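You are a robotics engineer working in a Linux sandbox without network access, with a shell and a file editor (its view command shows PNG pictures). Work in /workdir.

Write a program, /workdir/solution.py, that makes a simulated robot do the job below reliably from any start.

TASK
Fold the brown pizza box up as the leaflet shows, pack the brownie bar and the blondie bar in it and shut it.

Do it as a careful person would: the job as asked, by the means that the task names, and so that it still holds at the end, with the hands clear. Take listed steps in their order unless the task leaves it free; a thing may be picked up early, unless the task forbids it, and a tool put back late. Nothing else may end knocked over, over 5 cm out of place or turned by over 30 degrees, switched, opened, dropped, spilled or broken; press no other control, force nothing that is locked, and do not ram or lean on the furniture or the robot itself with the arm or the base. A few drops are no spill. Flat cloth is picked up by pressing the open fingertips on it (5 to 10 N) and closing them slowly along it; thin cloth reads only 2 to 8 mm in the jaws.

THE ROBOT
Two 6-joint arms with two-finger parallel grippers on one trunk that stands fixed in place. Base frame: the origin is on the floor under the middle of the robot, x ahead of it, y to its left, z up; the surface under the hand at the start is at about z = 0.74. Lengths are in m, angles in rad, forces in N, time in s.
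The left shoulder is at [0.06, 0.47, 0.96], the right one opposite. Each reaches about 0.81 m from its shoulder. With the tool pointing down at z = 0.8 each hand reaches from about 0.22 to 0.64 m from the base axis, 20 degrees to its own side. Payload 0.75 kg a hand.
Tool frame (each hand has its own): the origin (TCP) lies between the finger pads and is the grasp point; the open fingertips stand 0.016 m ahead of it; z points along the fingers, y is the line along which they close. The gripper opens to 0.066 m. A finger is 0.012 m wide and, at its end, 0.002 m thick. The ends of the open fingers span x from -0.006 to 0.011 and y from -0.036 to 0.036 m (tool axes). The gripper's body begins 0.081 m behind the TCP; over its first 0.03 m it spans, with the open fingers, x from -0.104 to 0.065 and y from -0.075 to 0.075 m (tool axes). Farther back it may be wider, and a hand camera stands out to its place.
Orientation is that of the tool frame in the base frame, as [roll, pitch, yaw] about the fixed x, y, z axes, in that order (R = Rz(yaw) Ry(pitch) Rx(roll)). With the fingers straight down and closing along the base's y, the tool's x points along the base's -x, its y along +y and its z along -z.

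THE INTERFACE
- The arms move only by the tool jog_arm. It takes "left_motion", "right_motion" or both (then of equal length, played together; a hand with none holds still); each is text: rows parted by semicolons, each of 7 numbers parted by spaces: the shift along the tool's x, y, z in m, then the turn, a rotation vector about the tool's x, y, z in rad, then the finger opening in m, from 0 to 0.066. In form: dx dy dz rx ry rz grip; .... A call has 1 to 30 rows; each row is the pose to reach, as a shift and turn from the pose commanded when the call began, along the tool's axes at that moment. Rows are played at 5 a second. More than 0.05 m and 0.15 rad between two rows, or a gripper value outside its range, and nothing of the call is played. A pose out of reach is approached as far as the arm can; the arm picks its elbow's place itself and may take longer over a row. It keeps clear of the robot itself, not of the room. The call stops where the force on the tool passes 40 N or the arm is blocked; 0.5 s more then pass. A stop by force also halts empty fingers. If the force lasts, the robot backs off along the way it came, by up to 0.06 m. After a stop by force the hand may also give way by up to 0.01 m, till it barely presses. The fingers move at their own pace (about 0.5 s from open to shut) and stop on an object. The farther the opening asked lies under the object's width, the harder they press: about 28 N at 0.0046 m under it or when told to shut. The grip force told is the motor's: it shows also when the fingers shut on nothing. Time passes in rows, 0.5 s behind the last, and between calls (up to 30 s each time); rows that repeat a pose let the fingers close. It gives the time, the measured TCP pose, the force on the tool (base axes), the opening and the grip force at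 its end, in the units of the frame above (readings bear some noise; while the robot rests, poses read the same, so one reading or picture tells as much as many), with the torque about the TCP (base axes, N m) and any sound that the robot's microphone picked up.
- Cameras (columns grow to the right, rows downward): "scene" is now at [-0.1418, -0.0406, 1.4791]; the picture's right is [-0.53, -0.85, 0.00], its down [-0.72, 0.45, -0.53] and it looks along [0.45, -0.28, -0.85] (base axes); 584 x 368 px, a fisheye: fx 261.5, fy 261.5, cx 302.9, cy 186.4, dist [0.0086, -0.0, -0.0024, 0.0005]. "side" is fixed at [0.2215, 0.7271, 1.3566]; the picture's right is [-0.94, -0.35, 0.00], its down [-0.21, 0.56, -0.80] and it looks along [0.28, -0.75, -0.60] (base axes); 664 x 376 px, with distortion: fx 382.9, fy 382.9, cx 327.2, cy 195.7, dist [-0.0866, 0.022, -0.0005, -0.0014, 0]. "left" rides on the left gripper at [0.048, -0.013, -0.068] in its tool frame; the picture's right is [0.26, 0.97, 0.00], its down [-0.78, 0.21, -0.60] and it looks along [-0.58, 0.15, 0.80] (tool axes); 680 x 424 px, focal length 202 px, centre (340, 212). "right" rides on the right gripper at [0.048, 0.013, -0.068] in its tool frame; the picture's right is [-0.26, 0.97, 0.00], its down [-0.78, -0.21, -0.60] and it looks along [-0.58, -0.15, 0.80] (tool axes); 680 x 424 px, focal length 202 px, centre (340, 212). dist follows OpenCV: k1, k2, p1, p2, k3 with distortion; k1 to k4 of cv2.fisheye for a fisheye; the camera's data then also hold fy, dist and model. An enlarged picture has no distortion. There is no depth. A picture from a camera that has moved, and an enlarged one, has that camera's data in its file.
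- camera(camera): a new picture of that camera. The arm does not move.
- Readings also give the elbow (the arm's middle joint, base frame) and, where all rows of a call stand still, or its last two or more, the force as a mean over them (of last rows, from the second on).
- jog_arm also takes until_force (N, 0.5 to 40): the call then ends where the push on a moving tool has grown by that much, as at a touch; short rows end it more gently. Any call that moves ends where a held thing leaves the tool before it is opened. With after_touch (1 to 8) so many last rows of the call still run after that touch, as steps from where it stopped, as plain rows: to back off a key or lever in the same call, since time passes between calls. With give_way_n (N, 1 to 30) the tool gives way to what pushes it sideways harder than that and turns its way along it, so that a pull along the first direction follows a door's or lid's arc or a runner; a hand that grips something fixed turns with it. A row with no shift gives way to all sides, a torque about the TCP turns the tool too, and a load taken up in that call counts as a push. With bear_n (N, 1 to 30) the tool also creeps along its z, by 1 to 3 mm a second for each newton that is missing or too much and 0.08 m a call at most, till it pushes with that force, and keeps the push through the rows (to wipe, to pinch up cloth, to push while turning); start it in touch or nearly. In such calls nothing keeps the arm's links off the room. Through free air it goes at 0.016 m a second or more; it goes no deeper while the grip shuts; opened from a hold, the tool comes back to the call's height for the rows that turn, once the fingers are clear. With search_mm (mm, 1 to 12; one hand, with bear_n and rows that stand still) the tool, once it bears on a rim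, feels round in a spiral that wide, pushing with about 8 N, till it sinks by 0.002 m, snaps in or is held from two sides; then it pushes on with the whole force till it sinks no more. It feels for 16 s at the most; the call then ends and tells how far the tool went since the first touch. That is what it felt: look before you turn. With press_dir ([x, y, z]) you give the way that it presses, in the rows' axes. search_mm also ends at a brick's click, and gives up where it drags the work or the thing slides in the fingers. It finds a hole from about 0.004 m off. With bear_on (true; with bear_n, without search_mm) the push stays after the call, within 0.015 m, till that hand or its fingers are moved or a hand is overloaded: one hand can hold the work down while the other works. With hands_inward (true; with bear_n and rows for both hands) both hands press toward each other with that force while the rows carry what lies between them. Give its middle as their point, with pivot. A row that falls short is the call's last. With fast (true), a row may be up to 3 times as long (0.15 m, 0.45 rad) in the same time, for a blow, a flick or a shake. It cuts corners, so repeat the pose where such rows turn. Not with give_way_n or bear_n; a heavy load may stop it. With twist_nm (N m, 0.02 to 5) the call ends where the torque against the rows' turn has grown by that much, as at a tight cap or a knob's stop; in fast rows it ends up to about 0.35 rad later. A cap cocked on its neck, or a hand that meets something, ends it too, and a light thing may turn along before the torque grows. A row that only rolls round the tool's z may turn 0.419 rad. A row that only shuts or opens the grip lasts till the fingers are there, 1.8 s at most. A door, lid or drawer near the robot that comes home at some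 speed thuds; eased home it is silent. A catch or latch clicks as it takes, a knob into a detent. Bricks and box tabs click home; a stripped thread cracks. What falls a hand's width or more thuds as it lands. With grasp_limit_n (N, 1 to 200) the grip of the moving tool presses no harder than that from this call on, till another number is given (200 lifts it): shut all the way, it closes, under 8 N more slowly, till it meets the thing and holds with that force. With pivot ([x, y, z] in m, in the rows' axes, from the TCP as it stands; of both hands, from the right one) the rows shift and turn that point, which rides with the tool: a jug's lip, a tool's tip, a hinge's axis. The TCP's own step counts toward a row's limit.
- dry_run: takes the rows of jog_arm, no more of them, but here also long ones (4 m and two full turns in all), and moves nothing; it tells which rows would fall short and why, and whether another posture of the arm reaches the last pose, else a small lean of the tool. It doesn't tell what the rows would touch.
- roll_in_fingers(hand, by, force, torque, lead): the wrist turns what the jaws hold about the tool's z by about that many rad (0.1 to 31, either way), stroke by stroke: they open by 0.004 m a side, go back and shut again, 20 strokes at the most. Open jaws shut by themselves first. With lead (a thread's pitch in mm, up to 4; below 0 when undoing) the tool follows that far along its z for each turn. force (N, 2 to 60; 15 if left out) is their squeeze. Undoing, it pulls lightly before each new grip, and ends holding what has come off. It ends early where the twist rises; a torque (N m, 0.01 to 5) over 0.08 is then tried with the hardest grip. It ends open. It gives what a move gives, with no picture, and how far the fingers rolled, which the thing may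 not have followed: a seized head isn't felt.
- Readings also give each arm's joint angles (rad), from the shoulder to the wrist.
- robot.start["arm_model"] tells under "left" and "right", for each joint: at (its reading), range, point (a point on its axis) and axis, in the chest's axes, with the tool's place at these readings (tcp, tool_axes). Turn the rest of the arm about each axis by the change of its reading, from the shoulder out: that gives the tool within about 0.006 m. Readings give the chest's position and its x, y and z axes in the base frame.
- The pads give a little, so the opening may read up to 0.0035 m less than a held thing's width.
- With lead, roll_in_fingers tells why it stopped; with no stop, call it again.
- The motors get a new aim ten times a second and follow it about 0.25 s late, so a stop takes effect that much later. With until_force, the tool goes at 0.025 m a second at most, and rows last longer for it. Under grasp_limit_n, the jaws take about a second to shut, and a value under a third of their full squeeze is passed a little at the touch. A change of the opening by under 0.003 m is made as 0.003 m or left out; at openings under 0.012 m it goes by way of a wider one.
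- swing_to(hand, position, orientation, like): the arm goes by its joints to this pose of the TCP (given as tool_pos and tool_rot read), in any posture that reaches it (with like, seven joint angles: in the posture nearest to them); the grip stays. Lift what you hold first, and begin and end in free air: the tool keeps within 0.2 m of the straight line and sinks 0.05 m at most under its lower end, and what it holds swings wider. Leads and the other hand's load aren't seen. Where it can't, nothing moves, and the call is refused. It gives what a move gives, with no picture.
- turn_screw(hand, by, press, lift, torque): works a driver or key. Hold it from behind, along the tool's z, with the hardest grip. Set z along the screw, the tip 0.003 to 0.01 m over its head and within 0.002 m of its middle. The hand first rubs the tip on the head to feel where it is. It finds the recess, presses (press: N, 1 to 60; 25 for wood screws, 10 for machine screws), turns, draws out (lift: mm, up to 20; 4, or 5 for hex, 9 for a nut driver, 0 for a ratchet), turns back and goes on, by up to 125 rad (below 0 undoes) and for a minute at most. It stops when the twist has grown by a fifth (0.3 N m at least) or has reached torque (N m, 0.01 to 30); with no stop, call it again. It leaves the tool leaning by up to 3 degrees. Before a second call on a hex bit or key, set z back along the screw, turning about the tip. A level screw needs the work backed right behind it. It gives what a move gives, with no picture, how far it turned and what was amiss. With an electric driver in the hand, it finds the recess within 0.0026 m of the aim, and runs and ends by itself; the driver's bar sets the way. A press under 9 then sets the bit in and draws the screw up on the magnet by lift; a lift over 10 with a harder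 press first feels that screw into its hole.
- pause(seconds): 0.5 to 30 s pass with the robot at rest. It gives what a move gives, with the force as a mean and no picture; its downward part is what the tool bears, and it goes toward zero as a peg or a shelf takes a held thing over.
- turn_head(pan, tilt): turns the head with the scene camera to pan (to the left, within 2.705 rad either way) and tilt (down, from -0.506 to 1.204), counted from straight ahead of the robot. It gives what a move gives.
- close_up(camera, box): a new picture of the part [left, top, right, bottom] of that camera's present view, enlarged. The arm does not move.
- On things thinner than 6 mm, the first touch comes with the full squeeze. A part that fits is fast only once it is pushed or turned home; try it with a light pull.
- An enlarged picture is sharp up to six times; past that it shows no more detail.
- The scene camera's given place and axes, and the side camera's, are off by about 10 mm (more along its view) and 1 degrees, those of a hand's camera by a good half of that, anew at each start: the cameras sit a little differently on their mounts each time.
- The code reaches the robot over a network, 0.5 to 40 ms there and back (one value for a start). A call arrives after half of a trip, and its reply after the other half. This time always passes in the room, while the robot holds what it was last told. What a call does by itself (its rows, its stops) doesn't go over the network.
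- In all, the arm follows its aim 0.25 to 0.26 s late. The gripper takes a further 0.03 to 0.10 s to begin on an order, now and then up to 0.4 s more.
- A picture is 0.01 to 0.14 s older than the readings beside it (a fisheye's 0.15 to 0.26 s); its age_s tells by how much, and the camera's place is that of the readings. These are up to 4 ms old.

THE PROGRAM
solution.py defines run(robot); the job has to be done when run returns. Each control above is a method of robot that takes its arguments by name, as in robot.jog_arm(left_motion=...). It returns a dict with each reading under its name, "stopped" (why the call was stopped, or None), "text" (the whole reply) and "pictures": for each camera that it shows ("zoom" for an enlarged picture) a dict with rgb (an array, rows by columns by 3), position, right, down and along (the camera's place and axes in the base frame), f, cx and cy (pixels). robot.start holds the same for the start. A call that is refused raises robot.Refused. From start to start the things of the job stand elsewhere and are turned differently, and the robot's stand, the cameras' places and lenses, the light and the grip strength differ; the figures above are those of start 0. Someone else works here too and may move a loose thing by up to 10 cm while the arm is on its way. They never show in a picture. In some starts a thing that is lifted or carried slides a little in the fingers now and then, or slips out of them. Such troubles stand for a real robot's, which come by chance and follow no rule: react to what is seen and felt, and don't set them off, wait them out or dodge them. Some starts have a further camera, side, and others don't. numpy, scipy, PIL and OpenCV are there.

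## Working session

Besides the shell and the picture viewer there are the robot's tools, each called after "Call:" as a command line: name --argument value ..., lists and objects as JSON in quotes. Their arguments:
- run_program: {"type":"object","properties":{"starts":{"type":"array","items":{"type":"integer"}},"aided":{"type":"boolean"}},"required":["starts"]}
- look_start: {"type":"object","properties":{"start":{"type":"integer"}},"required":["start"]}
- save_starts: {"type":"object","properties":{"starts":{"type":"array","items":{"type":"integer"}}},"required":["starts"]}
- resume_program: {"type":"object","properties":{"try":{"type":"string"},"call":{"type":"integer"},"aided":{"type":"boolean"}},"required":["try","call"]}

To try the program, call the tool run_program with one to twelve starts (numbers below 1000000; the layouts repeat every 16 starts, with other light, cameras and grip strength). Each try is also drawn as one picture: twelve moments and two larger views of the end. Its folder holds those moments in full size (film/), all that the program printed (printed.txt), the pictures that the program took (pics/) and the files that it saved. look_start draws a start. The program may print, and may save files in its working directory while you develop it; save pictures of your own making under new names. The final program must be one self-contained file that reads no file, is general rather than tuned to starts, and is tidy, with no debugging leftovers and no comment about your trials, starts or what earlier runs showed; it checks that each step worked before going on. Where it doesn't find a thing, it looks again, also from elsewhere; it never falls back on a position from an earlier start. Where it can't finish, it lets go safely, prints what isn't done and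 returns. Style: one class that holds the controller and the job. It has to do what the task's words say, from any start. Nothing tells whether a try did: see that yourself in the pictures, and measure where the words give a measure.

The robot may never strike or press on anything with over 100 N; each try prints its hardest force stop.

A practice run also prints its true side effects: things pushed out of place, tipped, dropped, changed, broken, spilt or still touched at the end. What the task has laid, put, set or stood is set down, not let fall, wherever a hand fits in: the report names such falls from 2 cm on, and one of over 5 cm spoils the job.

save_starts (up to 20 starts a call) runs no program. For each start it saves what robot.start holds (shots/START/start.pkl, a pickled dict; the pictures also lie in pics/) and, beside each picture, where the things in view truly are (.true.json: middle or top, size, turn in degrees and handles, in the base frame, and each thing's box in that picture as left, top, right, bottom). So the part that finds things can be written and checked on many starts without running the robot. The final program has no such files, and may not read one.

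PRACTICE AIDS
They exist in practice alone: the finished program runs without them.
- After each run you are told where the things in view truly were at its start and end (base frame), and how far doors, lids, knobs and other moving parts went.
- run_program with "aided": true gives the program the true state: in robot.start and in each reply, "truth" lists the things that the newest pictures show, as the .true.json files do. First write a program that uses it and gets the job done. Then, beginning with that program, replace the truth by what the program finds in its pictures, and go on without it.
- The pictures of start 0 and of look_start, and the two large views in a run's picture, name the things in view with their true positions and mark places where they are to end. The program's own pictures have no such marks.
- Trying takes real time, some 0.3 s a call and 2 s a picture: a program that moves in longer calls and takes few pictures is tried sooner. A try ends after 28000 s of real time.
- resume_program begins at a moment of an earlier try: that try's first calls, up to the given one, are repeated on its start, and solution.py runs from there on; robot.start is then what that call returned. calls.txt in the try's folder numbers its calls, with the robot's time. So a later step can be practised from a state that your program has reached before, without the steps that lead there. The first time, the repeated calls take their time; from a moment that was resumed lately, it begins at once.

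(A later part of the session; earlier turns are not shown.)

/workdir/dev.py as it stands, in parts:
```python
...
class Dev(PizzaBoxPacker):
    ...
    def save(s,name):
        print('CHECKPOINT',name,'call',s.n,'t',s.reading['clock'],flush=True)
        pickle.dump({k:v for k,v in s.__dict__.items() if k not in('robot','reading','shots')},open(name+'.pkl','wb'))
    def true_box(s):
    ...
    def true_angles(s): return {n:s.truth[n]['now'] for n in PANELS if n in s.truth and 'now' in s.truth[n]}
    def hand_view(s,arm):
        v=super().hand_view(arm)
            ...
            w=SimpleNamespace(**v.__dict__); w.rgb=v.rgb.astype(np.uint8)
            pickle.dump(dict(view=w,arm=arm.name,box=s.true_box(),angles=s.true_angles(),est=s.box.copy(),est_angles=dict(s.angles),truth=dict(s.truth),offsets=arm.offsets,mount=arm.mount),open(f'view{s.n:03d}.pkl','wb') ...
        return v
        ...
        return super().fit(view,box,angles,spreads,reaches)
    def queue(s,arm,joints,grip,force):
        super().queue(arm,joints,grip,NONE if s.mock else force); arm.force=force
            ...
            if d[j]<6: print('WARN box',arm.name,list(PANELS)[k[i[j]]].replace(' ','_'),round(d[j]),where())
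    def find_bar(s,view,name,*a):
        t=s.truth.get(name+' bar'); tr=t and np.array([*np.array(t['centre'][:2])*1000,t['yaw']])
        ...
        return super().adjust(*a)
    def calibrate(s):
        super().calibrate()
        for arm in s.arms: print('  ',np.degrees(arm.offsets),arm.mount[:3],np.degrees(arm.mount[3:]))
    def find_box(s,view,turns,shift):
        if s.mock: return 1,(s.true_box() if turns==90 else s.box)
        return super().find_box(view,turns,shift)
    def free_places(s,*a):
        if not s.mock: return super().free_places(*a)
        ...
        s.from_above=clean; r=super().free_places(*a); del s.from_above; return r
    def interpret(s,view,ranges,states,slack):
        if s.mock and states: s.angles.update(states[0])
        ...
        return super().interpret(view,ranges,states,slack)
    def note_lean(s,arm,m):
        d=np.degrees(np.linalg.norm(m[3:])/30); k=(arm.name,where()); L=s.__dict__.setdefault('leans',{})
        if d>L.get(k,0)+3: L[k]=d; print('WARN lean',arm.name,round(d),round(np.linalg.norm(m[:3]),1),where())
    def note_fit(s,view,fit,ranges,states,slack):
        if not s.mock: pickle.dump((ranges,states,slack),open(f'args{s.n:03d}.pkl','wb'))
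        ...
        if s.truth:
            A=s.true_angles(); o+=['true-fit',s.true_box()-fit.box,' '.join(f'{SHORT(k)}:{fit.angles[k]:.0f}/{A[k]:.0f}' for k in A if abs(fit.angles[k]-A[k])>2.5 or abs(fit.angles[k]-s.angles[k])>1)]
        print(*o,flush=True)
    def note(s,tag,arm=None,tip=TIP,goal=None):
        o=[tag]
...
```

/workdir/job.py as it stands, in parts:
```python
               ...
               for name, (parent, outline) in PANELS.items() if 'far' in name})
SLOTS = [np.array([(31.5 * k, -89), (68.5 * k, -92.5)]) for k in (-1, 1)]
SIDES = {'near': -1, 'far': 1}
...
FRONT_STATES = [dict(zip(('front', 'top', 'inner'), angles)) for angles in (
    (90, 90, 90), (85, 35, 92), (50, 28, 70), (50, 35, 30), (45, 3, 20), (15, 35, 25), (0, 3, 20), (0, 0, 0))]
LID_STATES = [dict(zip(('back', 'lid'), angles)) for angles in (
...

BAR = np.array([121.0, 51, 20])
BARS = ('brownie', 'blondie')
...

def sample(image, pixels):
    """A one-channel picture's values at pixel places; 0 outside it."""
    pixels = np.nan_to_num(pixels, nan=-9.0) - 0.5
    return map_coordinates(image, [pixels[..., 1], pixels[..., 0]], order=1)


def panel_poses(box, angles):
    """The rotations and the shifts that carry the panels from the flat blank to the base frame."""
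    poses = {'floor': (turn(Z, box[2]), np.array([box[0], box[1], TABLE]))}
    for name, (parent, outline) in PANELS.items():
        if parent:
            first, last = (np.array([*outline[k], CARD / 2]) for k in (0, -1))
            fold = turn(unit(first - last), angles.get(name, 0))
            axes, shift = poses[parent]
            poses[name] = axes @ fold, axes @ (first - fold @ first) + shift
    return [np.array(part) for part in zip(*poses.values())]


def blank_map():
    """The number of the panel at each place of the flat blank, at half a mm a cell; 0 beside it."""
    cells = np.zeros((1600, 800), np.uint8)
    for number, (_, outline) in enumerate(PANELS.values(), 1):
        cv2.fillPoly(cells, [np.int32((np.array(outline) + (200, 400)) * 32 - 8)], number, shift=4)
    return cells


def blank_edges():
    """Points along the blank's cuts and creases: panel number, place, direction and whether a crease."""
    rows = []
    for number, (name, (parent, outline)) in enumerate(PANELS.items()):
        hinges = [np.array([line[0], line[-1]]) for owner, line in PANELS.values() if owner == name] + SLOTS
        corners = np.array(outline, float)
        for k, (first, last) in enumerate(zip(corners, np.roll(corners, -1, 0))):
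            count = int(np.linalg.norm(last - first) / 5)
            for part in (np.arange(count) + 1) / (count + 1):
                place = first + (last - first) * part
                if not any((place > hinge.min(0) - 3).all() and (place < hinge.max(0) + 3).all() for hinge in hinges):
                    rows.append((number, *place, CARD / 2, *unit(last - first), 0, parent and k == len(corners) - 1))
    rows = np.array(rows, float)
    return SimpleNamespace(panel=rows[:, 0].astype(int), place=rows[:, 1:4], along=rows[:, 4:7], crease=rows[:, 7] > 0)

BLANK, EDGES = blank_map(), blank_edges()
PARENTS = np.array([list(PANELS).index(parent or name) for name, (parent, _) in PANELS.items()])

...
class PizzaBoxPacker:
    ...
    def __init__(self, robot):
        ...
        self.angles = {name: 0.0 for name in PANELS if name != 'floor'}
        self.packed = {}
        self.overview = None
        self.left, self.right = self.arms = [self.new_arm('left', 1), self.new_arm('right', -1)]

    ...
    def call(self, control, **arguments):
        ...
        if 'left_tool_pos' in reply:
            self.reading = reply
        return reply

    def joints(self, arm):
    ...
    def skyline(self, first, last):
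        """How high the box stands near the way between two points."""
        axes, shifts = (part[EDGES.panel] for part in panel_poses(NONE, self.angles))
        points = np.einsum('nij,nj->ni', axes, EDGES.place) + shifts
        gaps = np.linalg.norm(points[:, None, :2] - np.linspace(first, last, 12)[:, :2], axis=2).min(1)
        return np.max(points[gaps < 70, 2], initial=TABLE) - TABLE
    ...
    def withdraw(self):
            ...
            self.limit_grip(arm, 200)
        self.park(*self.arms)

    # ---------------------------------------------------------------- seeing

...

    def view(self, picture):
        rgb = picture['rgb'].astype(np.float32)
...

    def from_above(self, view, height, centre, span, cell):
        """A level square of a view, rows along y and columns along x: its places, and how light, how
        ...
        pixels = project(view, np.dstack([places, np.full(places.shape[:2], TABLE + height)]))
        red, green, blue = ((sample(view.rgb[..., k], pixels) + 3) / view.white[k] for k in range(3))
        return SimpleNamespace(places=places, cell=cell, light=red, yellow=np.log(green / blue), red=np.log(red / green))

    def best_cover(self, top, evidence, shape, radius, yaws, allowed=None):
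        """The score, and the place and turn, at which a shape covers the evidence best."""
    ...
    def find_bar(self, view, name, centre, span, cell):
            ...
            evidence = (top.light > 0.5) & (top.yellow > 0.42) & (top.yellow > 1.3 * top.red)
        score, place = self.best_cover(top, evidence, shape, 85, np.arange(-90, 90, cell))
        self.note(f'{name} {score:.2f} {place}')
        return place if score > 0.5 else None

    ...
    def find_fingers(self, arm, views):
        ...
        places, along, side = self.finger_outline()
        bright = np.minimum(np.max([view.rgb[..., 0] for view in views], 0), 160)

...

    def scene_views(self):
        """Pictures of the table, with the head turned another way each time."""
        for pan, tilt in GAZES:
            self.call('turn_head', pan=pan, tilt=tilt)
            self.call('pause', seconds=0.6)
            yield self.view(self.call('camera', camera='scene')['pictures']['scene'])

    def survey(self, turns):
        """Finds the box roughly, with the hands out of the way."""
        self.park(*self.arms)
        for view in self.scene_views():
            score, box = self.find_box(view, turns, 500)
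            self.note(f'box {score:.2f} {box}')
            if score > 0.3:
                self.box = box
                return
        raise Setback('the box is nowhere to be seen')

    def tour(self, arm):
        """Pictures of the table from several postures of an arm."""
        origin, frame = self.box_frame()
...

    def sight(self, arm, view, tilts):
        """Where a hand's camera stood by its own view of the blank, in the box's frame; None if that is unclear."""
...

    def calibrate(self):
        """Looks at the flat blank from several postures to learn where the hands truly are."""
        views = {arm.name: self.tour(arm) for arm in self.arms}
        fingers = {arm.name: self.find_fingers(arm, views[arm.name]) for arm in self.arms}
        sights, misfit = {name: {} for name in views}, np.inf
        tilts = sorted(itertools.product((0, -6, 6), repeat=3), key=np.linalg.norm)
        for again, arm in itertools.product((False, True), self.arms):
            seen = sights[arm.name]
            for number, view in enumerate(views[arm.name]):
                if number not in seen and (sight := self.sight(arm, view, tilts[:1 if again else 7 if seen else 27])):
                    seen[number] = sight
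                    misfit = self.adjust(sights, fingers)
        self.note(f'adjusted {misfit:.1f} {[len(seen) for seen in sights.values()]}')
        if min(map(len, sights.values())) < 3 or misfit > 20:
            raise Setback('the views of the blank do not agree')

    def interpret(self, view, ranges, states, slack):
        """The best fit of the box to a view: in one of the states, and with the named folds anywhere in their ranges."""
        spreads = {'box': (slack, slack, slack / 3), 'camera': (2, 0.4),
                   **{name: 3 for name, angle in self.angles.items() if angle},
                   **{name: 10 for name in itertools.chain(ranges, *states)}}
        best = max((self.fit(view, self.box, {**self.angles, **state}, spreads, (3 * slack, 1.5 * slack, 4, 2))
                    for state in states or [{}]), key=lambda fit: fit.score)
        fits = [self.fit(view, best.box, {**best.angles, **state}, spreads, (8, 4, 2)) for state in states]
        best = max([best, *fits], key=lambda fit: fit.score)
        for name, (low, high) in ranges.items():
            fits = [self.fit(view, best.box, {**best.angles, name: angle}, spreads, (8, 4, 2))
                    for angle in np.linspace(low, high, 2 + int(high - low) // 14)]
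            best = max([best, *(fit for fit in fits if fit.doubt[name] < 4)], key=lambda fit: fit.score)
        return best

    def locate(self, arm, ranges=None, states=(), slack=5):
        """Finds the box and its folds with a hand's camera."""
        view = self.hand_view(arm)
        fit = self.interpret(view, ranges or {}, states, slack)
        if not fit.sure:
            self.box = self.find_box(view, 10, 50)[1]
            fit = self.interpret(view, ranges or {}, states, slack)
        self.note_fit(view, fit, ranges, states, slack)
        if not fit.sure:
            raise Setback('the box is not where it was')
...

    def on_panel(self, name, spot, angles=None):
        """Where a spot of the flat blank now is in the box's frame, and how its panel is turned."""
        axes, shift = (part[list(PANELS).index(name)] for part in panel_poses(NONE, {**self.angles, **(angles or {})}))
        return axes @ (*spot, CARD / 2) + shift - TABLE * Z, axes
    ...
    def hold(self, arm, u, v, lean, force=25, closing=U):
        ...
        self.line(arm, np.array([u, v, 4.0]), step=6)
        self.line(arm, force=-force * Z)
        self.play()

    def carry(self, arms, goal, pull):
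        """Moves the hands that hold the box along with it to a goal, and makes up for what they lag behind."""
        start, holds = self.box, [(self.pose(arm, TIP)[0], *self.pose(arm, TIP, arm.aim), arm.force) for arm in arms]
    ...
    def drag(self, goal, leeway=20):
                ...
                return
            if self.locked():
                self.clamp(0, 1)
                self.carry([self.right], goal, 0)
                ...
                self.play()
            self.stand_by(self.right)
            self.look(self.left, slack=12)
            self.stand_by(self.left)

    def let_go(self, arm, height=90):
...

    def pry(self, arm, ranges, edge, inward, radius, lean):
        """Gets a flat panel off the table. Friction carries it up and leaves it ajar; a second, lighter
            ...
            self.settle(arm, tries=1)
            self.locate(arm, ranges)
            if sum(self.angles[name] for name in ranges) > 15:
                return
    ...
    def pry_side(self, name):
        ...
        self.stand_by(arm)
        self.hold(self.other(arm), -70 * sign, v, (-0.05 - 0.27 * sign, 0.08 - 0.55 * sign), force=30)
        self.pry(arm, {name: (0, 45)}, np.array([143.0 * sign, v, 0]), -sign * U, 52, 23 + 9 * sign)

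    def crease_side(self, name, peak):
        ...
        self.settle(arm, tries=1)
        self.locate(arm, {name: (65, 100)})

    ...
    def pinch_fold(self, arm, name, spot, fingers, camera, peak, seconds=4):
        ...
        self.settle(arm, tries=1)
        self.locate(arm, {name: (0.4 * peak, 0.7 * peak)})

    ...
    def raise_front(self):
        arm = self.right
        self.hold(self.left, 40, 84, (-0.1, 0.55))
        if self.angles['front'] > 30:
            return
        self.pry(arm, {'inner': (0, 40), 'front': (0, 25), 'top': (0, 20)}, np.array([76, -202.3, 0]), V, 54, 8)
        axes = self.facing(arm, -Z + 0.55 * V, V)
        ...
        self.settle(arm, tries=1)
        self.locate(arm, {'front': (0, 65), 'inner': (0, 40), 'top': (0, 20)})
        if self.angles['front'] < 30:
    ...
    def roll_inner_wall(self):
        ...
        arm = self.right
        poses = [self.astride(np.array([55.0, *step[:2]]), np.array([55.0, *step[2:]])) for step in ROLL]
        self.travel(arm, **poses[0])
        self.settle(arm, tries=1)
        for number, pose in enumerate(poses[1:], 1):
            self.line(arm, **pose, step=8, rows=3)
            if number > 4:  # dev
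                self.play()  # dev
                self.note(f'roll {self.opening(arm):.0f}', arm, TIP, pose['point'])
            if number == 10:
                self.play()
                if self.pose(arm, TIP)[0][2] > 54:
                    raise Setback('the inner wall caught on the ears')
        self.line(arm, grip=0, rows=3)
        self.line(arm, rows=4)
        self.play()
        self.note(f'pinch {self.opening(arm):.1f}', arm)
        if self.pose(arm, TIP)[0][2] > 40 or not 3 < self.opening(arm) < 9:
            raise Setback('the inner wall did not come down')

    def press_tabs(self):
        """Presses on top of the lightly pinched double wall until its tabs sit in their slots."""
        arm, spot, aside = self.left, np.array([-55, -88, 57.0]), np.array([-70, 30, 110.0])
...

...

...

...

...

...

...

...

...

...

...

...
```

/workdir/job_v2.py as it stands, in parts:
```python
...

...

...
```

```bash
cd /workdir && cat > edit3.py <<'EOF'
from e import *
cut('def sample(image, pixels):','def blank_map():','''def sample(image, pixels):
    """A picture's values at rows of pixel places; 0 outside it."""
    places = np.float32(np.clip(np.nan_to_num(pixels, nan=-9.0), -9, 9999) - 0.5).reshape(len(pixels), -1, 2)
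    return cv2.remap(np.float32(image), places, None, cv2.INTER_LINEAR).reshape(pixels.shape[:-1] + image.shape[2:])


def hinge_of(name):
    """A point on a panel's hinge and the hinge's direction, in the flat blank."""
    first, last = (np.array([*PANELS[name][1][k], CARD / 2]) for k in (0, -1))
    return first, unit(first - last)


def carried_by(name):
    """The numbers of a panel and of all that hang on it."""
    children = [child for child, (parent, _) in PANELS.items() if parent == name]
    return [NUMBERS[name], *itertools.chain(*map(carried_by, children))]


def panel_poses(box, angles):
    """The rotations and the shifts that carry the panels from the flat blank to the base frame."""
    poses = {'floor': (turn(Z, box[2]), np.array([box[0], box[1], TABLE]))}
    for name, (parent, _) in PANELS.items():
        if parent:
            point, direction = hinge_of(name)
            fold = turn(direction, angles.get(name, 0))
            axes, shift = poses[parent]
            poses[name] = axes @ fold, axes @ (point - fold @ point) + shift
    return [np.array(part) for part in zip(*poses.values())]


def edge_points(poses):
    """Where the points along the blank's edges are in the base frame."""
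    axes, shifts = (part[EDGES.panel] for part in poses)
    return np.einsum('nij,nj->ni', axes, EDGES.place) + shifts


def sweep(name, low, high):
    """States in which a fold stands at angles all over a range."""
    return [{name: angle} for angle in np.linspace(low, high, 2 + int(high - low) // 16)]


''')
rep("SLOTS = [","NUMBERS = {name: number for number, name in enumerate(PANELS)}\nSLOTS = [")
rep("PARENTS = np.array([list(PANELS).index(parent or name) for","PARENTS = np.array([NUMBERS[parent or name] for")
rep("part[list(PANELS).index(name)]","part[NUMBERS[name]]")
rep('''        axes, shifts = (part[EDGES.panel] for part in panel_poses(NONE, self.angles))
        points = np.einsum('nij,nj->ni', axes, EDGES.place) + shifts
''','''        points = edge_points(panel_poses(NONE, self.angles))
''')
rep('''        self.packed = {}
        self.overview = None
''','''        self.locked = False
        self.clicks = 0
        self.packed = {}
        self.tints = {'left': [], 'right': [], 'scene': []}
        self.scene_error = NONE, np.eye(3)
        self.overview = None
''')
rep('''            self.reading = reply
''','''            self.reading = reply
        self.clicks += reply['text'].count('click')
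''')
cut("    def view(self, picture):","    def from_above(",'''    def view(self, picture, camera, slack):
        """A picture in shares of the table's white, with its camera's data and how far those may be off
        (mm, degrees). The colour of that white is the usual one of all the camera's pictures."""
        rgb = picture['rgb'] + np.float32(4)
        white = np.median(rgb[rgb[..., 2] >= np.percentile(rgb[..., 2], 88)], 0)
        self.tints[camera].append(white / white[0])
        return SimpleNamespace(
            rgb=rgb / np.float32(white[0] * np.median(self.tints[camera], 0)), exposure=white[0], slack=slack,
            place=1000 * np.array(picture['position']),
            axes=np.column_stack([picture['right'], picture['down'], picture['along']]),
            focal=np.array([picture['f'], picture.get('fy', picture['f'])]),
            centre=np.array([picture['cx'], picture['cy']]),
            fisheye=picture['dist'] if picture.get('model') == 'fisheye' else None)

    def hand_view(self, arm):
        view = self.view(self.call('camera', camera=arm.name)['pictures'][arm.name], arm.name, (2, 0.4))
        view.joints = self.joints(arm)
        view.place, view.axes = self.camera_pose(arm, view.joints, arm.offsets, arm.mount)
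        return view

    def scene_view(self, picture):
        return moved(self.view(picture, 'scene', (3, 0.15)), *self.scene_error)

    def box_view(self):
        """The scene camera's enlarged view of the box and of all the room that its blank takes."""
        pixels = project(self.overview, np.vstack([edge_points(panel_poses(self.box, state)) for state in (self.angles, {})]))
        size = self.overview.rgb.shape[1::-1]
        corners = np.clip([pixels.min(0) - 10, pixels.max(0) + 10], 0, size).astype(int)
        return self.scene_view(self.call('close_up', camera='scene', box=corners.ravel().tolist())['pictures']['zoom'])

    def match_edges(self, view, poses, reach):
        """Finds the box's visible edges in a view, each within so many steps of where it should be.

        A step is a pixel, or 0.9 mm if that is more. An edge shows as a change of colour against the
        table, as a dark groove where it is a flat crease, as a light line where it is cut and faces up,
        and otherwise as a change of shade.
        """
        axes, shifts = poses
        points, own = edge_points(poses), axes[EDGES.panel]
        along, normal = np.einsum('nij,nj->ni', own, EDGES.along), own[:, :, 2]
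        outward, rays = np.cross(along, normal), unit(points - view.place)
        step = np.maximum(np.linalg.norm(points - view.place, axis=1) / view.focal[0], 0.9)[:, None]
        sideways = unit(np.cross(rays, along))
        sideways *= np.sign(dot(sideways, outward) + 1e-9)[:, None]
        (inner, inner_gap), (outer, outer_gap) = (first_panel(poses, view.place, points + k * sideways * (2.5 * step + 1))
                                                  for k in (-1, 1))
        faces = axes[:, :, 2] * np.sign(dot(view.place - shifts, axes[:, :, 2]))[:, None]
        level = (outer >= 0) & (dot(faces[outer], faces[EDGES.panel]) > cos(10)) & (abs(outer_gap) < 12)
        joined = EDGES.crease & (outer == PARENTS[EDGES.panel])
        topmost = ~EDGES.crease & (outward[:, 2] > 0.6) & (dot(outward, rays) < -0.6) & (outer_gap > -2)
        topmost &= (inner == EDGES.panel) | (inner_gap > 0) & ((inner >= 0) | (outer < 0))
        usable = topmost | (inner == EDGES.panel) & (joined | (outer_gap > -2) & ~level)
        usable &= np.linalg.norm(np.cross(rays, along), axis=1) > 0.3
        topmost &= outer >= 0
        points = points + CARD / 2 * np.where(joined[:, None], unit(faces[EDGES.panel] + faces[outer] + 1e-9),
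                                              normal * (np.sign(dot(sideways, normal)) * ~topmost)[:, None])

        offsets = np.arange(-reach - 4, reach + 4.1, 0.5)
        middle, beside, ahead = (project(view, points + shift)[:, None, None] for shift in (0, sideways * step, along))
        pixels = middle + (beside - middle) * offsets[:, None, None] + (ahead - middle) * np.linspace(-2, 2, 5)[:, None]
        red, _, blue = np.moveaxis(sample(view.rgb, pixels) + 1e-3, -1, 0)
        lit = gaussian_filter1d(1.0 * is_robot(red, blue).any(2), 2, axis=1) < 0.02
        light, brown = np.log(red).mean(2), np.log(red / blue).mean(2)

        def slope(profile, width):
            return gaussian_filter1d(profile, width, axis=1, order=1, mode='nearest')

        scores = np.select([kind[:, None] for kind in (outer < 0, topmost, level)],
                           [-16 * slope(brown, 2), -50 * slope(slope(light, 1.5), 1.5), 250 * slope(slope(light, 3), 3)],
                           30 * abs(slope(light, 2))) * lit
        usable &= lit[:, len(offsets) // 2]
        found, clear = peaks(scores[:, 8:-8] * np.exp(-0.5 * (offsets[8:-8] / reach) ** 2), offsets[8:-8], 0.3)
        clear &= usable
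        return SimpleNamespace(panel=EDGES.panel[clear], points=points[clear], ways=(sideways / step)[clear],
                               misses=found[clear], expected=usable.sum())

    def cover(self, view, poses):
        """How much more of what is brown than of the bare table the box would cover in a view."""
        red, _, blue = np.moveaxis(view.rgb[4::8, 4::8], -1, 0)
        evidence = np.clip((np.log(red / blue) - 0.27) * 7, -1, 1) * ~is_robot(red, blue)
        rows, columns = np.nonzero(evidence)
        rays = np.column_stack([(np.column_stack([columns, rows]) * 8 + 4.5 - view.centre) / view.focal, np.ones(len(rows))])
        return evidence[rows, columns][first_panel(poses, view.place, view.place + rays @ view.axes.T)[0] >= 0].sum()

    def fit(self, views, box, angles, slack, folds, reaches):
        """Fits the box, the cameras and some folds to views. Slack and folds tell how far they may be off."""
        def state():
            shifts, turns = change[3 + len(folds):].reshape(-1, 2, 3).transpose(1, 0, 2)
            return ([moved(view, shift, spin(np.radians(turned))) for view, shift, turned in zip(views, shifts, turns)],
                    box + change[:3], {**angles, **{name: angles[name] + more for name, more in zip(folds, change[3:])}})

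        def slopes(edges, number):
            def turning(centre, axis):
                return np.radians(dot(np.cross(axis, edges.points - centre), edges.ways))

            columns = [*edges.ways.T[:2], turning(poses[1][0], Z)]
            for name in folds:
                (point, direction), (axes, shift) = hinge_of(name), (part[NUMBERS[name]] for part in poses)
                columns.append(turning(axes @ point + shift, axes @ direction) * np.isin(edges.panel, carried_by(name)))
            camera = np.zeros((len(views), 6, len(edges.panel)))
            camera[number] = *edges.ways.T, *(turning(cameras[number].place, axis) for axis in np.eye(3))
            return np.vstack([columns, *-camera]).T

        spread = np.array([slack, slack, slack / 3, *folds.values(), *np.repeat([view.slack for view in views], 3)])
        change = np.zeros(len(spread))
        for reach in reaches:
            cameras, *shape = state()
            poses = panel_poses(*shape)
            found = [self.match_edges(camera, poses, reach) for camera in cameras]
            effects = np.vstack([slopes(edges, number) for number, edges in enumerate(found)]) * spread
            misses = np.concatenate([edges.misses for edges in found])
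            for scale in (reach / 2, reach / 4):
                weights = 0.25 / (scale ** 2 + misses ** 2)
                step = np.linalg.solve(effects.T * weights @ effects + np.eye(len(spread)),
                                       effects.T @ (weights * misses) - change / (spread + 1e-9))
                change, misses = change + step * spread, misses - effects @ step
        cameras, *shape = state()
        good, expected = np.sum(abs(misses) < 1.2), sum(edges.expected for edges in found)
        cover = sum(self.cover(camera, panel_poses(*shape)) for camera in cameras)
        return SimpleNamespace(views=cameras, box=shape[0], angles=shape[1], share=good / max(expected, 100),
                               good=good, expected=expected, cover=cover,  # dev
                               score=good - 0.45 * expected + 0.5 * cover)

''')
rep('''def sample(image, pixels):''','''def moved(view, shift, rotation):
    """A view with its camera shifted and turned."""
    return SimpleNamespace(**{**vars(view), 'place': view.place + shift, 'axes': rotation @ view.axes})


def is_robot(red, blue):
    """Whether pixels are as dark or as grey as the robot."""
    return (red < 0.25) | (red < 0.55) & (red < 1.15 * blue)


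def sample(image, pixels):''')
rep("red, green, blue = ((sample(view.rgb[..., k], pixels) + 3) / view.white[k] for k in range(3))","red, green, blue = np.moveaxis(sample(view.rgb, pixels) + 1e-3, -1, 0)")
cut("    def best_cover(","    def find_bar(",'''    def best_cover(self, top, evidence, shape, radius, yaws):
        """Where a shape covers the most evidence: how much, what share of its area that is, and its place and turn."""
        cells = int(radius / top.cell)
        grid = np.dstack(np.meshgrid(*[np.arange(-cells, cells + 1) * top.cell] * 2))
        padded = cv2.copyMakeBorder(np.float32(evidence), *[cells] * 4, cv2.BORDER_CONSTANT)
        found = []
        for yaw in yaws:
            weights = np.float32(shape(grid @ turn(Z, yaw)[:2, :2]))
            _, score, _, (column, row) = cv2.minMaxLoc(cv2.matchTemplate(padded, weights, cv2.TM_CCORR))
            found.append((score, score / weights[weights > 0].sum(), *top.places[row, column], yaw))
        score, share, *place = max(found)
        return SimpleNamespace(score=score, share=share, place=np.array(place))

    def find_box(self, view, turns, state):
        """Where the box, in that state and turned by no more than that, best covers what is brown in a view."""
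        top = self.from_above(view, 0, WALL_WORK, 500, 4)
        evidence = np.clip((top.yellow + top.red - 0.25) * 6, -1, 1) * (top.light > 0.38)
        origin, frame = self.box_frame()
        points = origin + (top.places - WALL_WORK[:2]).reshape(-1, 2) @ frame[:, :2].T
        shown = first_panel(panel_poses(self.box, {**self.angles, **state}), view.place, points)[0] >= 0
        return self.best_cover(top, evidence, lambda places: sample(shown.reshape(evidence.shape), places / 4 + 125.5),
                               400, self.box[2] + np.arange(-turns, turns + 1, 2))

''')
rep('''        score, place = self.best_cover(top, evidence, shape, 85, np.arange(-90, 90, cell))
        self.note(f'{name} {score:.2f} {place}')
        return place if score > 0.5 else None''','''        found = self.best_cover(top, evidence, shape, 85, np.arange(-90, 90, cell))
        self.note(f'{name} {found.share:.2f} {found.place}')
        return found.place if found.share > 0.5 else None''')
rep("np.max([view.rgb[..., 0] for view in views], 0), 160)","np.max([view.rgb[..., 0] * view.exposure for view in views], 0), 164)")
cut("    def scene_views(self):","    def tour(self, arm):",'''    def scene_views(self):
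        """Pictures of the table, with the hands out of the way and the head turned another way each time."""
        self.park(*self.arms)
        for pan, tilt in GAZES:
            self.call('turn_head', pan=pan, tilt=tilt)
            self.call('pause', seconds=0.6)
            self.overview = self.scene_view(self.call('camera', camera='scene')['pictures']['scene'])
            yield self.overview

    def survey(self, turns, states=({},)):
        """Finds the box roughly, in whichever of the states it is."""
        for view in self.scene_views():
            found = max((self.find_box(view, turns, state) for state in states), key=lambda found: found.score)
            self.note(f'box {found.share:.2f} {found.place}')
            if found.share > 0.3:
                self.box = found.place
                return
        raise Setback('the box is nowhere to be seen')

''')
cut("    def sight(self","    def calibrate(",'''    def sight(self, view, tilts):
        """A view of the flat blank with its camera put where it truly stood; None if that is unclear."""
        for tilt in tilts:
            fit = self.fit([moved(view, NONE, spin(np.radians(tilt)))], self.box, self.angles, 0, {}, (30, 20, 12, 6, 3, 2))
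            if fit.share > 0.68:
                self.note(f'{fit.good} of {fit.expected} {tilt}')
                return fit.views[0]
        return None

''')
cut("    def calibrate(","    def on_panel(",'''    def calibrate(self):
        """Looks at the flat blank from several postures to learn where the hands and the cameras truly are."""
        views = {arm.name: self.tour(arm) for arm in self.arms}
        fingers = {arm.name: self.find_fingers(arm, views[arm.name]) for arm in self.arms}
        sights, misfit = {name: {} for name in views}, np.inf
        tilts = sorted(itertools.product((0, -6, 6), repeat=3), key=np.linalg.norm)
        for again, arm in itertools.product((False, True), self.arms):
            seen = sights[arm.name]
            for number, view in enumerate(views[arm.name]):
                view.slack, (view.place, view.axes) = (25, 4), self.camera_pose(arm, view.joints, arm.offsets, arm.mount)
                if number not in seen and (true := self.sight(view, tilts[:1 if again else 7 if seen else 27])):
                    origin, frame = self.box_frame()
                    seen[number] = view.joints, (true.place - origin) @ frame, frame.T @ true.axes
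                    misfit = self.adjust(sights, fingers)
        self.note(f'adjusted {misfit:.1f} {[len(seen) for seen in sights.values()]}')
        self.scene_error = NONE, np.eye(3)
        view = self.box_view()
        view.slack = 15, 1.5
        true = self.sight(view, np.divide(tilts, 4))
        if min(map(len, sights.values())) < 3 or misfit > 20 or not true:
            raise Setback('the views of the blank do not agree')
        self.scene_error = true.place - view.place, true.axes @ view.axes.T

    def interpret(self, views, choices, slack):
        """The best fit of the box to views. Each choice is a list of states that some folds may be in."""
        def best_of(states, box, angles, reaches):
            return max((self.fit(views, box, {**angles, **state}, slack, folds, reaches) for state in states),
                       key=lambda fit: fit.score)

        folds = {name: 3 for name, angle in self.angles.items() if angle and not (self.locked and name in LOCKED)}
        folds.update({name: 8 for states in choices for state in states for name in state})
        best = best_of(choices[0] if choices else [{}], self.box, self.angles, (3 * slack, 1.5 * slack, 4, 2))
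        for states in choices:
            best = best_of([{}, *states], best.box, best.angles, (8, 4, 2))
        return best

    def update(self, views, choices, slack):
        """Takes the box's place and folds from views of the hands' cameras and one of the scene camera."""
        views = [*views, self.box_view()]
        fit = self.interpret(views, choices, slack)
        self.note_fit(views, fit, choices, slack)
        if fit.share < 0.5:
            raise Setback('the box is not where it was')
        self.box, self.angles = fit.box, fit.angles
        return fit.views

    def locate(self, arm, *choices):
        """Finds the box and its folds from where a hand is, and its place as that hand has to reckon with it."""
        view = self.hand_view(arm)
        true = self.update([view], choices, 5)[0]
        error = true.place - view.place + 100 * (true.axes - view.axes)[:, 2]
        self.box = self.box - (*error[:2], 0)

    def hover(self, arm, point, axes, tip=TIP, grip=None, choices=()):
        """Goes to a place near the work and finds the box anew from there."""
        self.travel(arm, point, axes, tip, grip)
        self.settle(arm, tries=1)
        self.locate(arm, *choices)

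    def look(self, *choices):
        """Finds the box and its folds from high above, with each hand in turn. The hands end parked."""
        views = []
        self.park(*self.arms)
        for arm in self.arms:
            home = self.homeward(arm)
            self.travel(arm, 70 * home + 175 * Z, self.facing(arm, 0.1 * home - Z, np.cross(Z, home)))
            self.settle(arm, tries=1)
            views.append(self.hand_view(arm))
            self.park(arm)
        self.update(views, choices, 10)

    def find_anew(self, *choices):
        """Finds the box again, wherever it now is."""
        self.survey(30, choices[0])
        self.look(*choices)

''')
rep('''            self.stand_by(self.right)
            self.look(self.left, slack=12)
            self.stand_by(self.left)
''','''            self.look()
''')
rep("            if self.locked():\n                self.clamp","            if self.locked:\n                self.clamp")
rep("def pry(self, arm, ranges, edge,","def pry(self, arm, states, edge,")
rep('''            self.locate(arm, ranges)
            if sum(self.angles[name] for name in ranges) > 15:''','''            self.locate(arm, states)
            if sum(self.angles[name] for name in states[0]) > 15:''')
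rep("self.pry(arm, {name: (0, 45)},","self.pry(arm, sweep(name, 0, 40),")
rep("0.08 - 0.55 * sign), force=30)","0.08 - 0.55 * sign), force=27)")
rep("self.locate(arm, {name: (65, 100)})","self.locate(arm, sweep(name, 30, 86))")
rep("self.locate(arm, {name: (0.4 * peak, 0.7 * peak)})","self.locate(arm, [{name: angle} for angle in (0.6 * peak - 4, 0.45 * peak, start)])")
rep("self.pry(arm, {'inner': (0, 40), 'front': (0, 25), 'top': (0, 20)},","self.pry(arm, FRONT_STATES[-3:],")
rep("self.locate(arm, {'front': (0, 65), 'inner': (0, 40), 'top': (0, 20)})","self.locate(arm, FRONT_STATES[-5:])")
rep('''    (90, 90, 90), (85, 35, 92), (50, 28, 70), (50, 35, 30), (45, 3, 20), (15, 35, 25), (0, 3, 20), (0, 0, 0))]''',
'''    (90, 88, 92), (85, 35, 92), (50, 28, 70), (50, 6, 42), (45, 3, 22), (22, 3, 26), (0, 6, 34), (0, 3, 18), (0, 0, 0))]
LOCKED = {**FRONT_STATES[0], **{name: 89.5 for name in PANELS if re.search('front ear|side', name)}}''')
cut("        poses = [self.astride(np.array([55.0","        self.line(arm, grip=0, rows=3)\n        self.line(arm, rows=4)\n        self.play()\n        self.note(f'pinch",'''        poses = [self.astride(np.array([55.0, *step[:2]]), np.array([55.0, *step[2:]])) for step in ROLL]
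        self.travel(arm, **poses[0])
        self.settle(arm, tries=1)
        for attempt in itertools.count():
            for pose in poses[1:11 if attempt else 10]:
                self.line(arm, **pose, step=8, rows=3)
            self.line(arm, rows=6)
            self.play()
            self.note(f'roll {self.opening(arm):.0f}', arm, TIP, pose['point'])
            if attempt and self.pose(arm, TIP)[0][2] < 49 + attempt:
                break
            for pose in poses[8::-1]:
                self.line(arm, **pose, step=12)
            if attempt == 3:
                self.play()
                raise Setback('the inner wall catches on the ears')
            self.play()  # dev
            self.note('back')
        for pose in poses[11:]:
            self.line(arm, **pose, step=8, rows=3)
''')
rep('''        self.line(arm, force=-8 * Z)  # dev
        self.play()  # dev
        self.note(f'touched {self.opening(self.right):.1f}', arm)
''','')
cut("    def locked(self):","    def fold_back_ears(",'''    def lock_front(self):
        """Raises the front wall and rolls the inner wall over the ears, until the tabs are heard or seen to be in."""
        def latched():
            return self.angles['front'] > 80 and (self.clicks > 1 or self.angles['top'] + self.angles['inner'] > 172)

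        self.drag(WALL_WORK)
        if not latched():
            self.raise_front()
            self.clicks = 0
            self.roll_inner_wall()
            self.press_tabs()
            self.look([LOCKED, *FRONT_STATES[1:]])
        if not latched():
            raise Setback('the tabs did not catch')
        self.locked = True
        self.angles.update(LOCKED)

''')
rep("corner, OPEN, {'lid': (0, 35), 'back': (0, 20), 'flap': (0, 45)})","corner, OPEN, [AJAR_STATES])")
rep("BAR = np.array","AJAR_STATES = [dict(zip(('back', 'lid', 'flap'), angles)) for angles in (\n    (0, 0, 0), (0, 2, 12), (0, 5, 25), (0, 7, 40), (0, 15, 10), (15, 7, 3), (28, 7, 3), (42, 7, 3))]\n\nBAR = np.array")
rep('''        self.angles.update(back=50, lid=0, flap=0)
        self.locate(arm, {'back': (0, 65), 'lid': (-10, 15), 'flap': (-10, 30)})''','''        self.locate(arm, AJAR_STATES)''')
rep("self.hold(self.right, 0, -20, (-0.1, -0.35), closing=V)","self.hold(self.right, 0, -20, (-0.1, -0.35), force=21, closing=V)")
cut("        self.park(*self.arms)\n        for view in self.scene_views():\n            fit =","        raise Setback(f'the {name} bar is nowhere",'''        for view in self.scene_views():
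            if (place := self.find_bar(view, name, WALL_WORK, 600, 4)) is not None:
                return place
''')
rep('"""Finds a bar with the scene camera, whose own place is trued up by the box."""','"""Finds a bar with the scene camera."""')
cut("        arm = self.right\n        self.hover(arm, np.array([-40, -190.0, 90])","    # --------------------------------------------------------------- the job",'''        self.look(LID_STATES)
        if self.angles['back'] + self.angles['lid'] < 175:
            raise Setback('the lid does not stay shut')

''')
cut("    def stages(self):","    def persist(",'''    def stages(self):
        """The job in the leaflet's order: what is done, by which method, and in which states that may leave the folds."""
        def either(part, high):
            return [sweep(f'{which} {part}', 0, high) for which in SIDES]

        flap = sweep('flap', 0, 70)
        return [('finding the box', self.prepare, []),
                ('raising the side walls', self.raise_sides, either('side', 85)),
                ('folding the front ears in', self.fold_front_ears, either('front ear', 80)),
                ('locking the front wall', self.lock_front, [[LOCKED, *FRONT_STATES[1:]]]),
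                ('folding the back ears in', self.fold_back_ears, either('back ear', 86)),
                ('raising the back wall', self.raise_lid, [AJAR_STATES]),
                ('folding the wings and the flap in', self.fold_lid, [LID_STATES[-4:], *either('wing', 92), flap]),
                ('packing the bars', self.pack, [LID_STATES[-4:]]),
                ('shutting the lid', self.shut, [LID_STATES, [{'flap': 62}, {'flap': 88}]])]

''')
rep('''        self.line(arm, force=-force * Z)
        self.play()

    def carry''','''        self.line(arm, force=-force * Z)
        self.play()
        self.note(f"hold {force} {np.round(self.reading[arm.name + '_force'])}", arm)

    def carry''')
done()
EOF
python3 edit3.py && python3 - <<'EOF'
s=open('/workdir/dev.py').read()
def cut(first,last,new):
    global s
    i=s.index(first); j=s.index(last,i+1); s=s[:i]+new+s[j:]
cut("    def hand_view(s,arm):","    def queue(",'''    def fit(s,views,box,angles,*a):
        if s.mock: return SimpleNamespace(views=views,box=s.box,angles=s.angles,good=200,expected=200,share=1,score=1,cover=0)
        return super().fit(views,box,angles,*a)
    def box_view(s): return s.overview if s.mock else super().box_view()
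''')
cut("    def find_box(","    def free_places",'''    def find_box(s,view,turns,state):
        if s.mock: return SimpleNamespace(score=1,share=1,place=s.true_box() if turns==90 else s.box)
        return super().find_box(view,turns,state)
''')
cut("    def interpret(","    def note_lean",'''    def interpret(s,views,choices,slack):
        if s.mock and choices:
            f=sys._getframe(3); f=f.f_back if f.f_code.co_name=='hover' else f; who=f.f_code.co_name; k=next(iter(choices[0][0])); n=f.f_locals.get('attempt',0)
            s.angles.update({'pry':{k if k!='front' else 'inner':25*n},'crease_side':{k:85},'raise_front':{'front':50},
                'pry_lid':{'flap':26*n,'lid':7*n},'raise_back':dict(back=30,lid=8,flap=0)}.get(who,choices[0][0]))
        return super().interpret(views,choices,slack)
''')
cut("    def note_fit(","    def note(s",'''    def note_fit(s,views,fit,choices,slack):
        if s.mock: return
        small=[SimpleNamespace(**{**vars(v),'rgb':np.float16(v.rgb)}) for v in views]
        pickle.dump(dict(views=small,choices=choices,slack=slack,locked=s.locked,box=s.truth and s.true_box(),angles=s.true_angles(),est=s.box.copy(),est_angles=dict(s.angles),who=where()),open(f'fit{s.n:03d}.pkl','wb'))
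        o=[f'  fit#{s.n} {sys._getframe(3).f_code.co_name} {fit.good}/{fit.expected}','' if fit.share>=.5 else 'UNSURE','dbox',fit.box-s.box]
        if s.truth:
            A=s.true_angles(); o+=['true-fit',s.true_box()-fit.box,' '.join(f'{SHORT(k)}:{fit.angles[k]:.0f}/{A[k]:.0f}' for k in A if abs(fit.angles[k]-A[k])>2.5 or abs(fit.angles[k]-s.angles[k])>4)]
        else: o+=[' '.join(f'{SHORT(k)}:{v:.0f}' for k,v in fit.angles.items() if abs(v-s.angles[k])>4)]
        print(*o,flush=True)
''')
s=s.replace("'t',s.reading['clock'],flush=True)","'t',s.reading['clock'],'cpu',round(time.process_time()),flush=True)")
s=s.replace("if k not in('robot','reading','shots')}","if k not in('robot','reading','shots')}")
open('/workdir/dev.py','w').write(s)
m=open('/workdir/mock.py').read()
m=m.replace("s.st=dict(s.start); s.t=0","s.st=dict(s.start,text=''); s.t=0")
open('/workdir/mock.py','w').write(m)
EOF
cat > t22.py <<'EOF'
"""old single-view dumps through the new fit"""
from vis import *
def old(f,J,cam):
    d=pickle.load(open(f,'rb')); v=d['view']
    w=J.view(dict(rgb=v.rgb,position=v.place/1000,right=v.axes[:,0],down=v.axes[:,1],along=v.axes[:,2],f=v.focal[0],cx=v.centre[0],cy=v.centre[1]),d['arm'],(2,.4)); w.joints=v.joints
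    return d,w
if __name__=='__main__':
  for run in sys.argv[1:]:
    J=PizzaBoxPacker(Fake(0)); T=[]
    for f in sorted(glob.glob(f'runs/{run}/view*.pkl')):
        d,v=old(f,J,0); a=f.replace('view','args')
        if not os.path.exists(a): continue
        rg,st,sl=pickle.load(open(a,'rb')); ch=([list(st)] if st else [])+[sweep(k,*r) for k,r in (rg or {}).items()]
        free={k for c in ch for s_ in c for k in s_}; A=d['angles']
        J.box=d['est']; J.angles={k:(d['est_angles'][k] if k in free or k not in A else round(A[k]*(abs(A[k])>2))) for k in d['est_angles']}; J.locked=A.get('top',0)>80
        if abs(d['box']-J.box).max()>30: continue
        t=time.time(); fit=J.interpret([v],ch,sl); T.append(time.time()-t)
        E={k:fit.angles[k]-A[k] for k in A}; E['inner']=E.get('inner',0)+E.pop('top',0)
        if fit.share<.5 or max(map(abs,E.values()))>8: print(f[5:],fit.good,fit.expected,d['box']-fit.box,' '.join(f'{SHORT(k)}:{fit.angles[k]:.0f}/{A[k]:.0f}' for k in E if abs(E[k])>8))
    print(len(T),np.mean(T))
EOF
(python3 t22.py 049_start0 049_start6 > tmp/o1 2>&1 &  python3 t22.py 049_start9 049_start13 > tmp/o2 2>&1; wait); cat tmp/o1 tmp/o2 | cut -c1-150
```

```text
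049_start0/view132.pkl 81 93 [-4.7  4.   0.1] inner:35/18
049_start0/view158.pkl 254 273 [-4.7 -1.2  0.3] inner:97/88
44 0.32283420996232465
049_start6/view166.pkl 365 403 [-7.7 -8.3 -0.9] front:18/51 inner:28/40
049_start6/view204.pkl 296 310 [-7.  -9.  -0.9] inner:103/90
049_start6/view272.pkl 249 260 [-8.1 -7.5 -0.7] flap:5/25
049_start6/view275.pkl 288 326 [-4.6 -8.1 -0.9] flap:86/25
049_start6/view307.pkl 92 197 [ 3.6 -1.   0.9] 
049_start6/view311.pkl 176 202 [ 3.4 -1.3 -1. ] FW:40/56
049_start6/view323.pkl 199 272 [ 2.2 -4.3 -1.2] FW:82/95
049_start6/view417.pkl 35 35 [-1.9 -6.3 -0.6] 
58 0.4594119828322838
049_start9/view152.pkl 390 419 [-1.4 -0.1 -0.5] NFE:33/-1
049_start9/view173.pkl 82 84 [ 1.6  5.1 -0.8] inner:38/23
049_start9/view189.pkl 410 426 [-1.   1.1 -0.2] inner:24/35
049_start9/view237.pkl 384 391 [-0.7  1.8 -0.2] inner:25/36
34 0.559012490160325
049_start13/view117.pkl 108 120 [ 6.9  3.4 -1.4] inner:39/24
049_start13/view123.pkl 107 120 [ 7.2  3.6 -1.4] inner:40/26
049_start13/view129.pkl 97 107 [ 6.4  3.7 -1.3] inner:33/28
049_start13/view141.pkl 114 133 [ 6.5  3.7 -1.3] inner:37/30
049_start13/view147.pkl 94 107 [ 6.9  3.6 -0.9] inner:40/30
049_start13/view162.pkl 352 364 [ 5.4 -0.2 -0.2] inner:9/29
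049_start13/view165.pkl 354 378 [ 4.6  0.1 -0.4] inner:3/29
049_start13/view170.pkl 92 103 [ 6.7  3.5 -1.2] inner:41/29
049_start13/view222.pkl 391 419 [ 1.6 -0.4 -0.4] inner:15/22
049_start13/view407.pkl 210 251 [ 4.8  0.1 -0.2] flap:48/-4 FW:11/0
049_start13/view417.pkl 187 217 [ 9.8  8.3 -0.1] FW:34/52
049_start13/view495.pkl 88 114 [ 4.5 -3.1 -0.5] lid:72/93
68 0.45602773918825035
```

```bash
cd /workdir && cat > solution.py <<'EOF'
import sys; sys.path.insert(0,'/workdir')
from dev import *
def run(robot):
    logged(robot,lambda:Dev(robot).run())
EOF
cat >> dev.py <<'EOF'
def logged(robot,f):
    if type(robot).__name__=='Mock': return f()
    import contextlib
    with open('log.txt','w',buffering=1) as o,contextlib.redirect_stdout(o):
        try: f()
        except Exception: traceback.print_exc(file=o); raise
    L=open('log.txt').read().split('\n'); print(sum('SETBACK' in l for l in L),'setbacks',*[l for l in L if 'Not done' in l])
EOF
sed -i "s#open(d+'/printed.txt')#open(d+'/log.txt')#" lg.py
./mk.sh 0 9 2>&1 | cut -c1-200
```

```text
== 0
hands pinch_fold/fold_ear 8 call 110 row 29 [440. 103. 761.] [468. -51. 789.] [([-104., 22., -81.]), ([ 35., 75., -108.])]
leaflet grip_bar/pick_bar 23 call 272 row 4 [ 321. 334. 1015.] [ 527. -301. 746.] [-104. -22. -81.]
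time 692 calls 313
== 9
WARN moved brownie [ 602. -184. 27.8] 52
hands pinch_fold/fold_ear 8 call 156 row 29 [440. 103. 761.] [468. -51. 789.] [([-104., 22., -81.]), ([ 35., 75., -108.])]
time 750 calls 357
```

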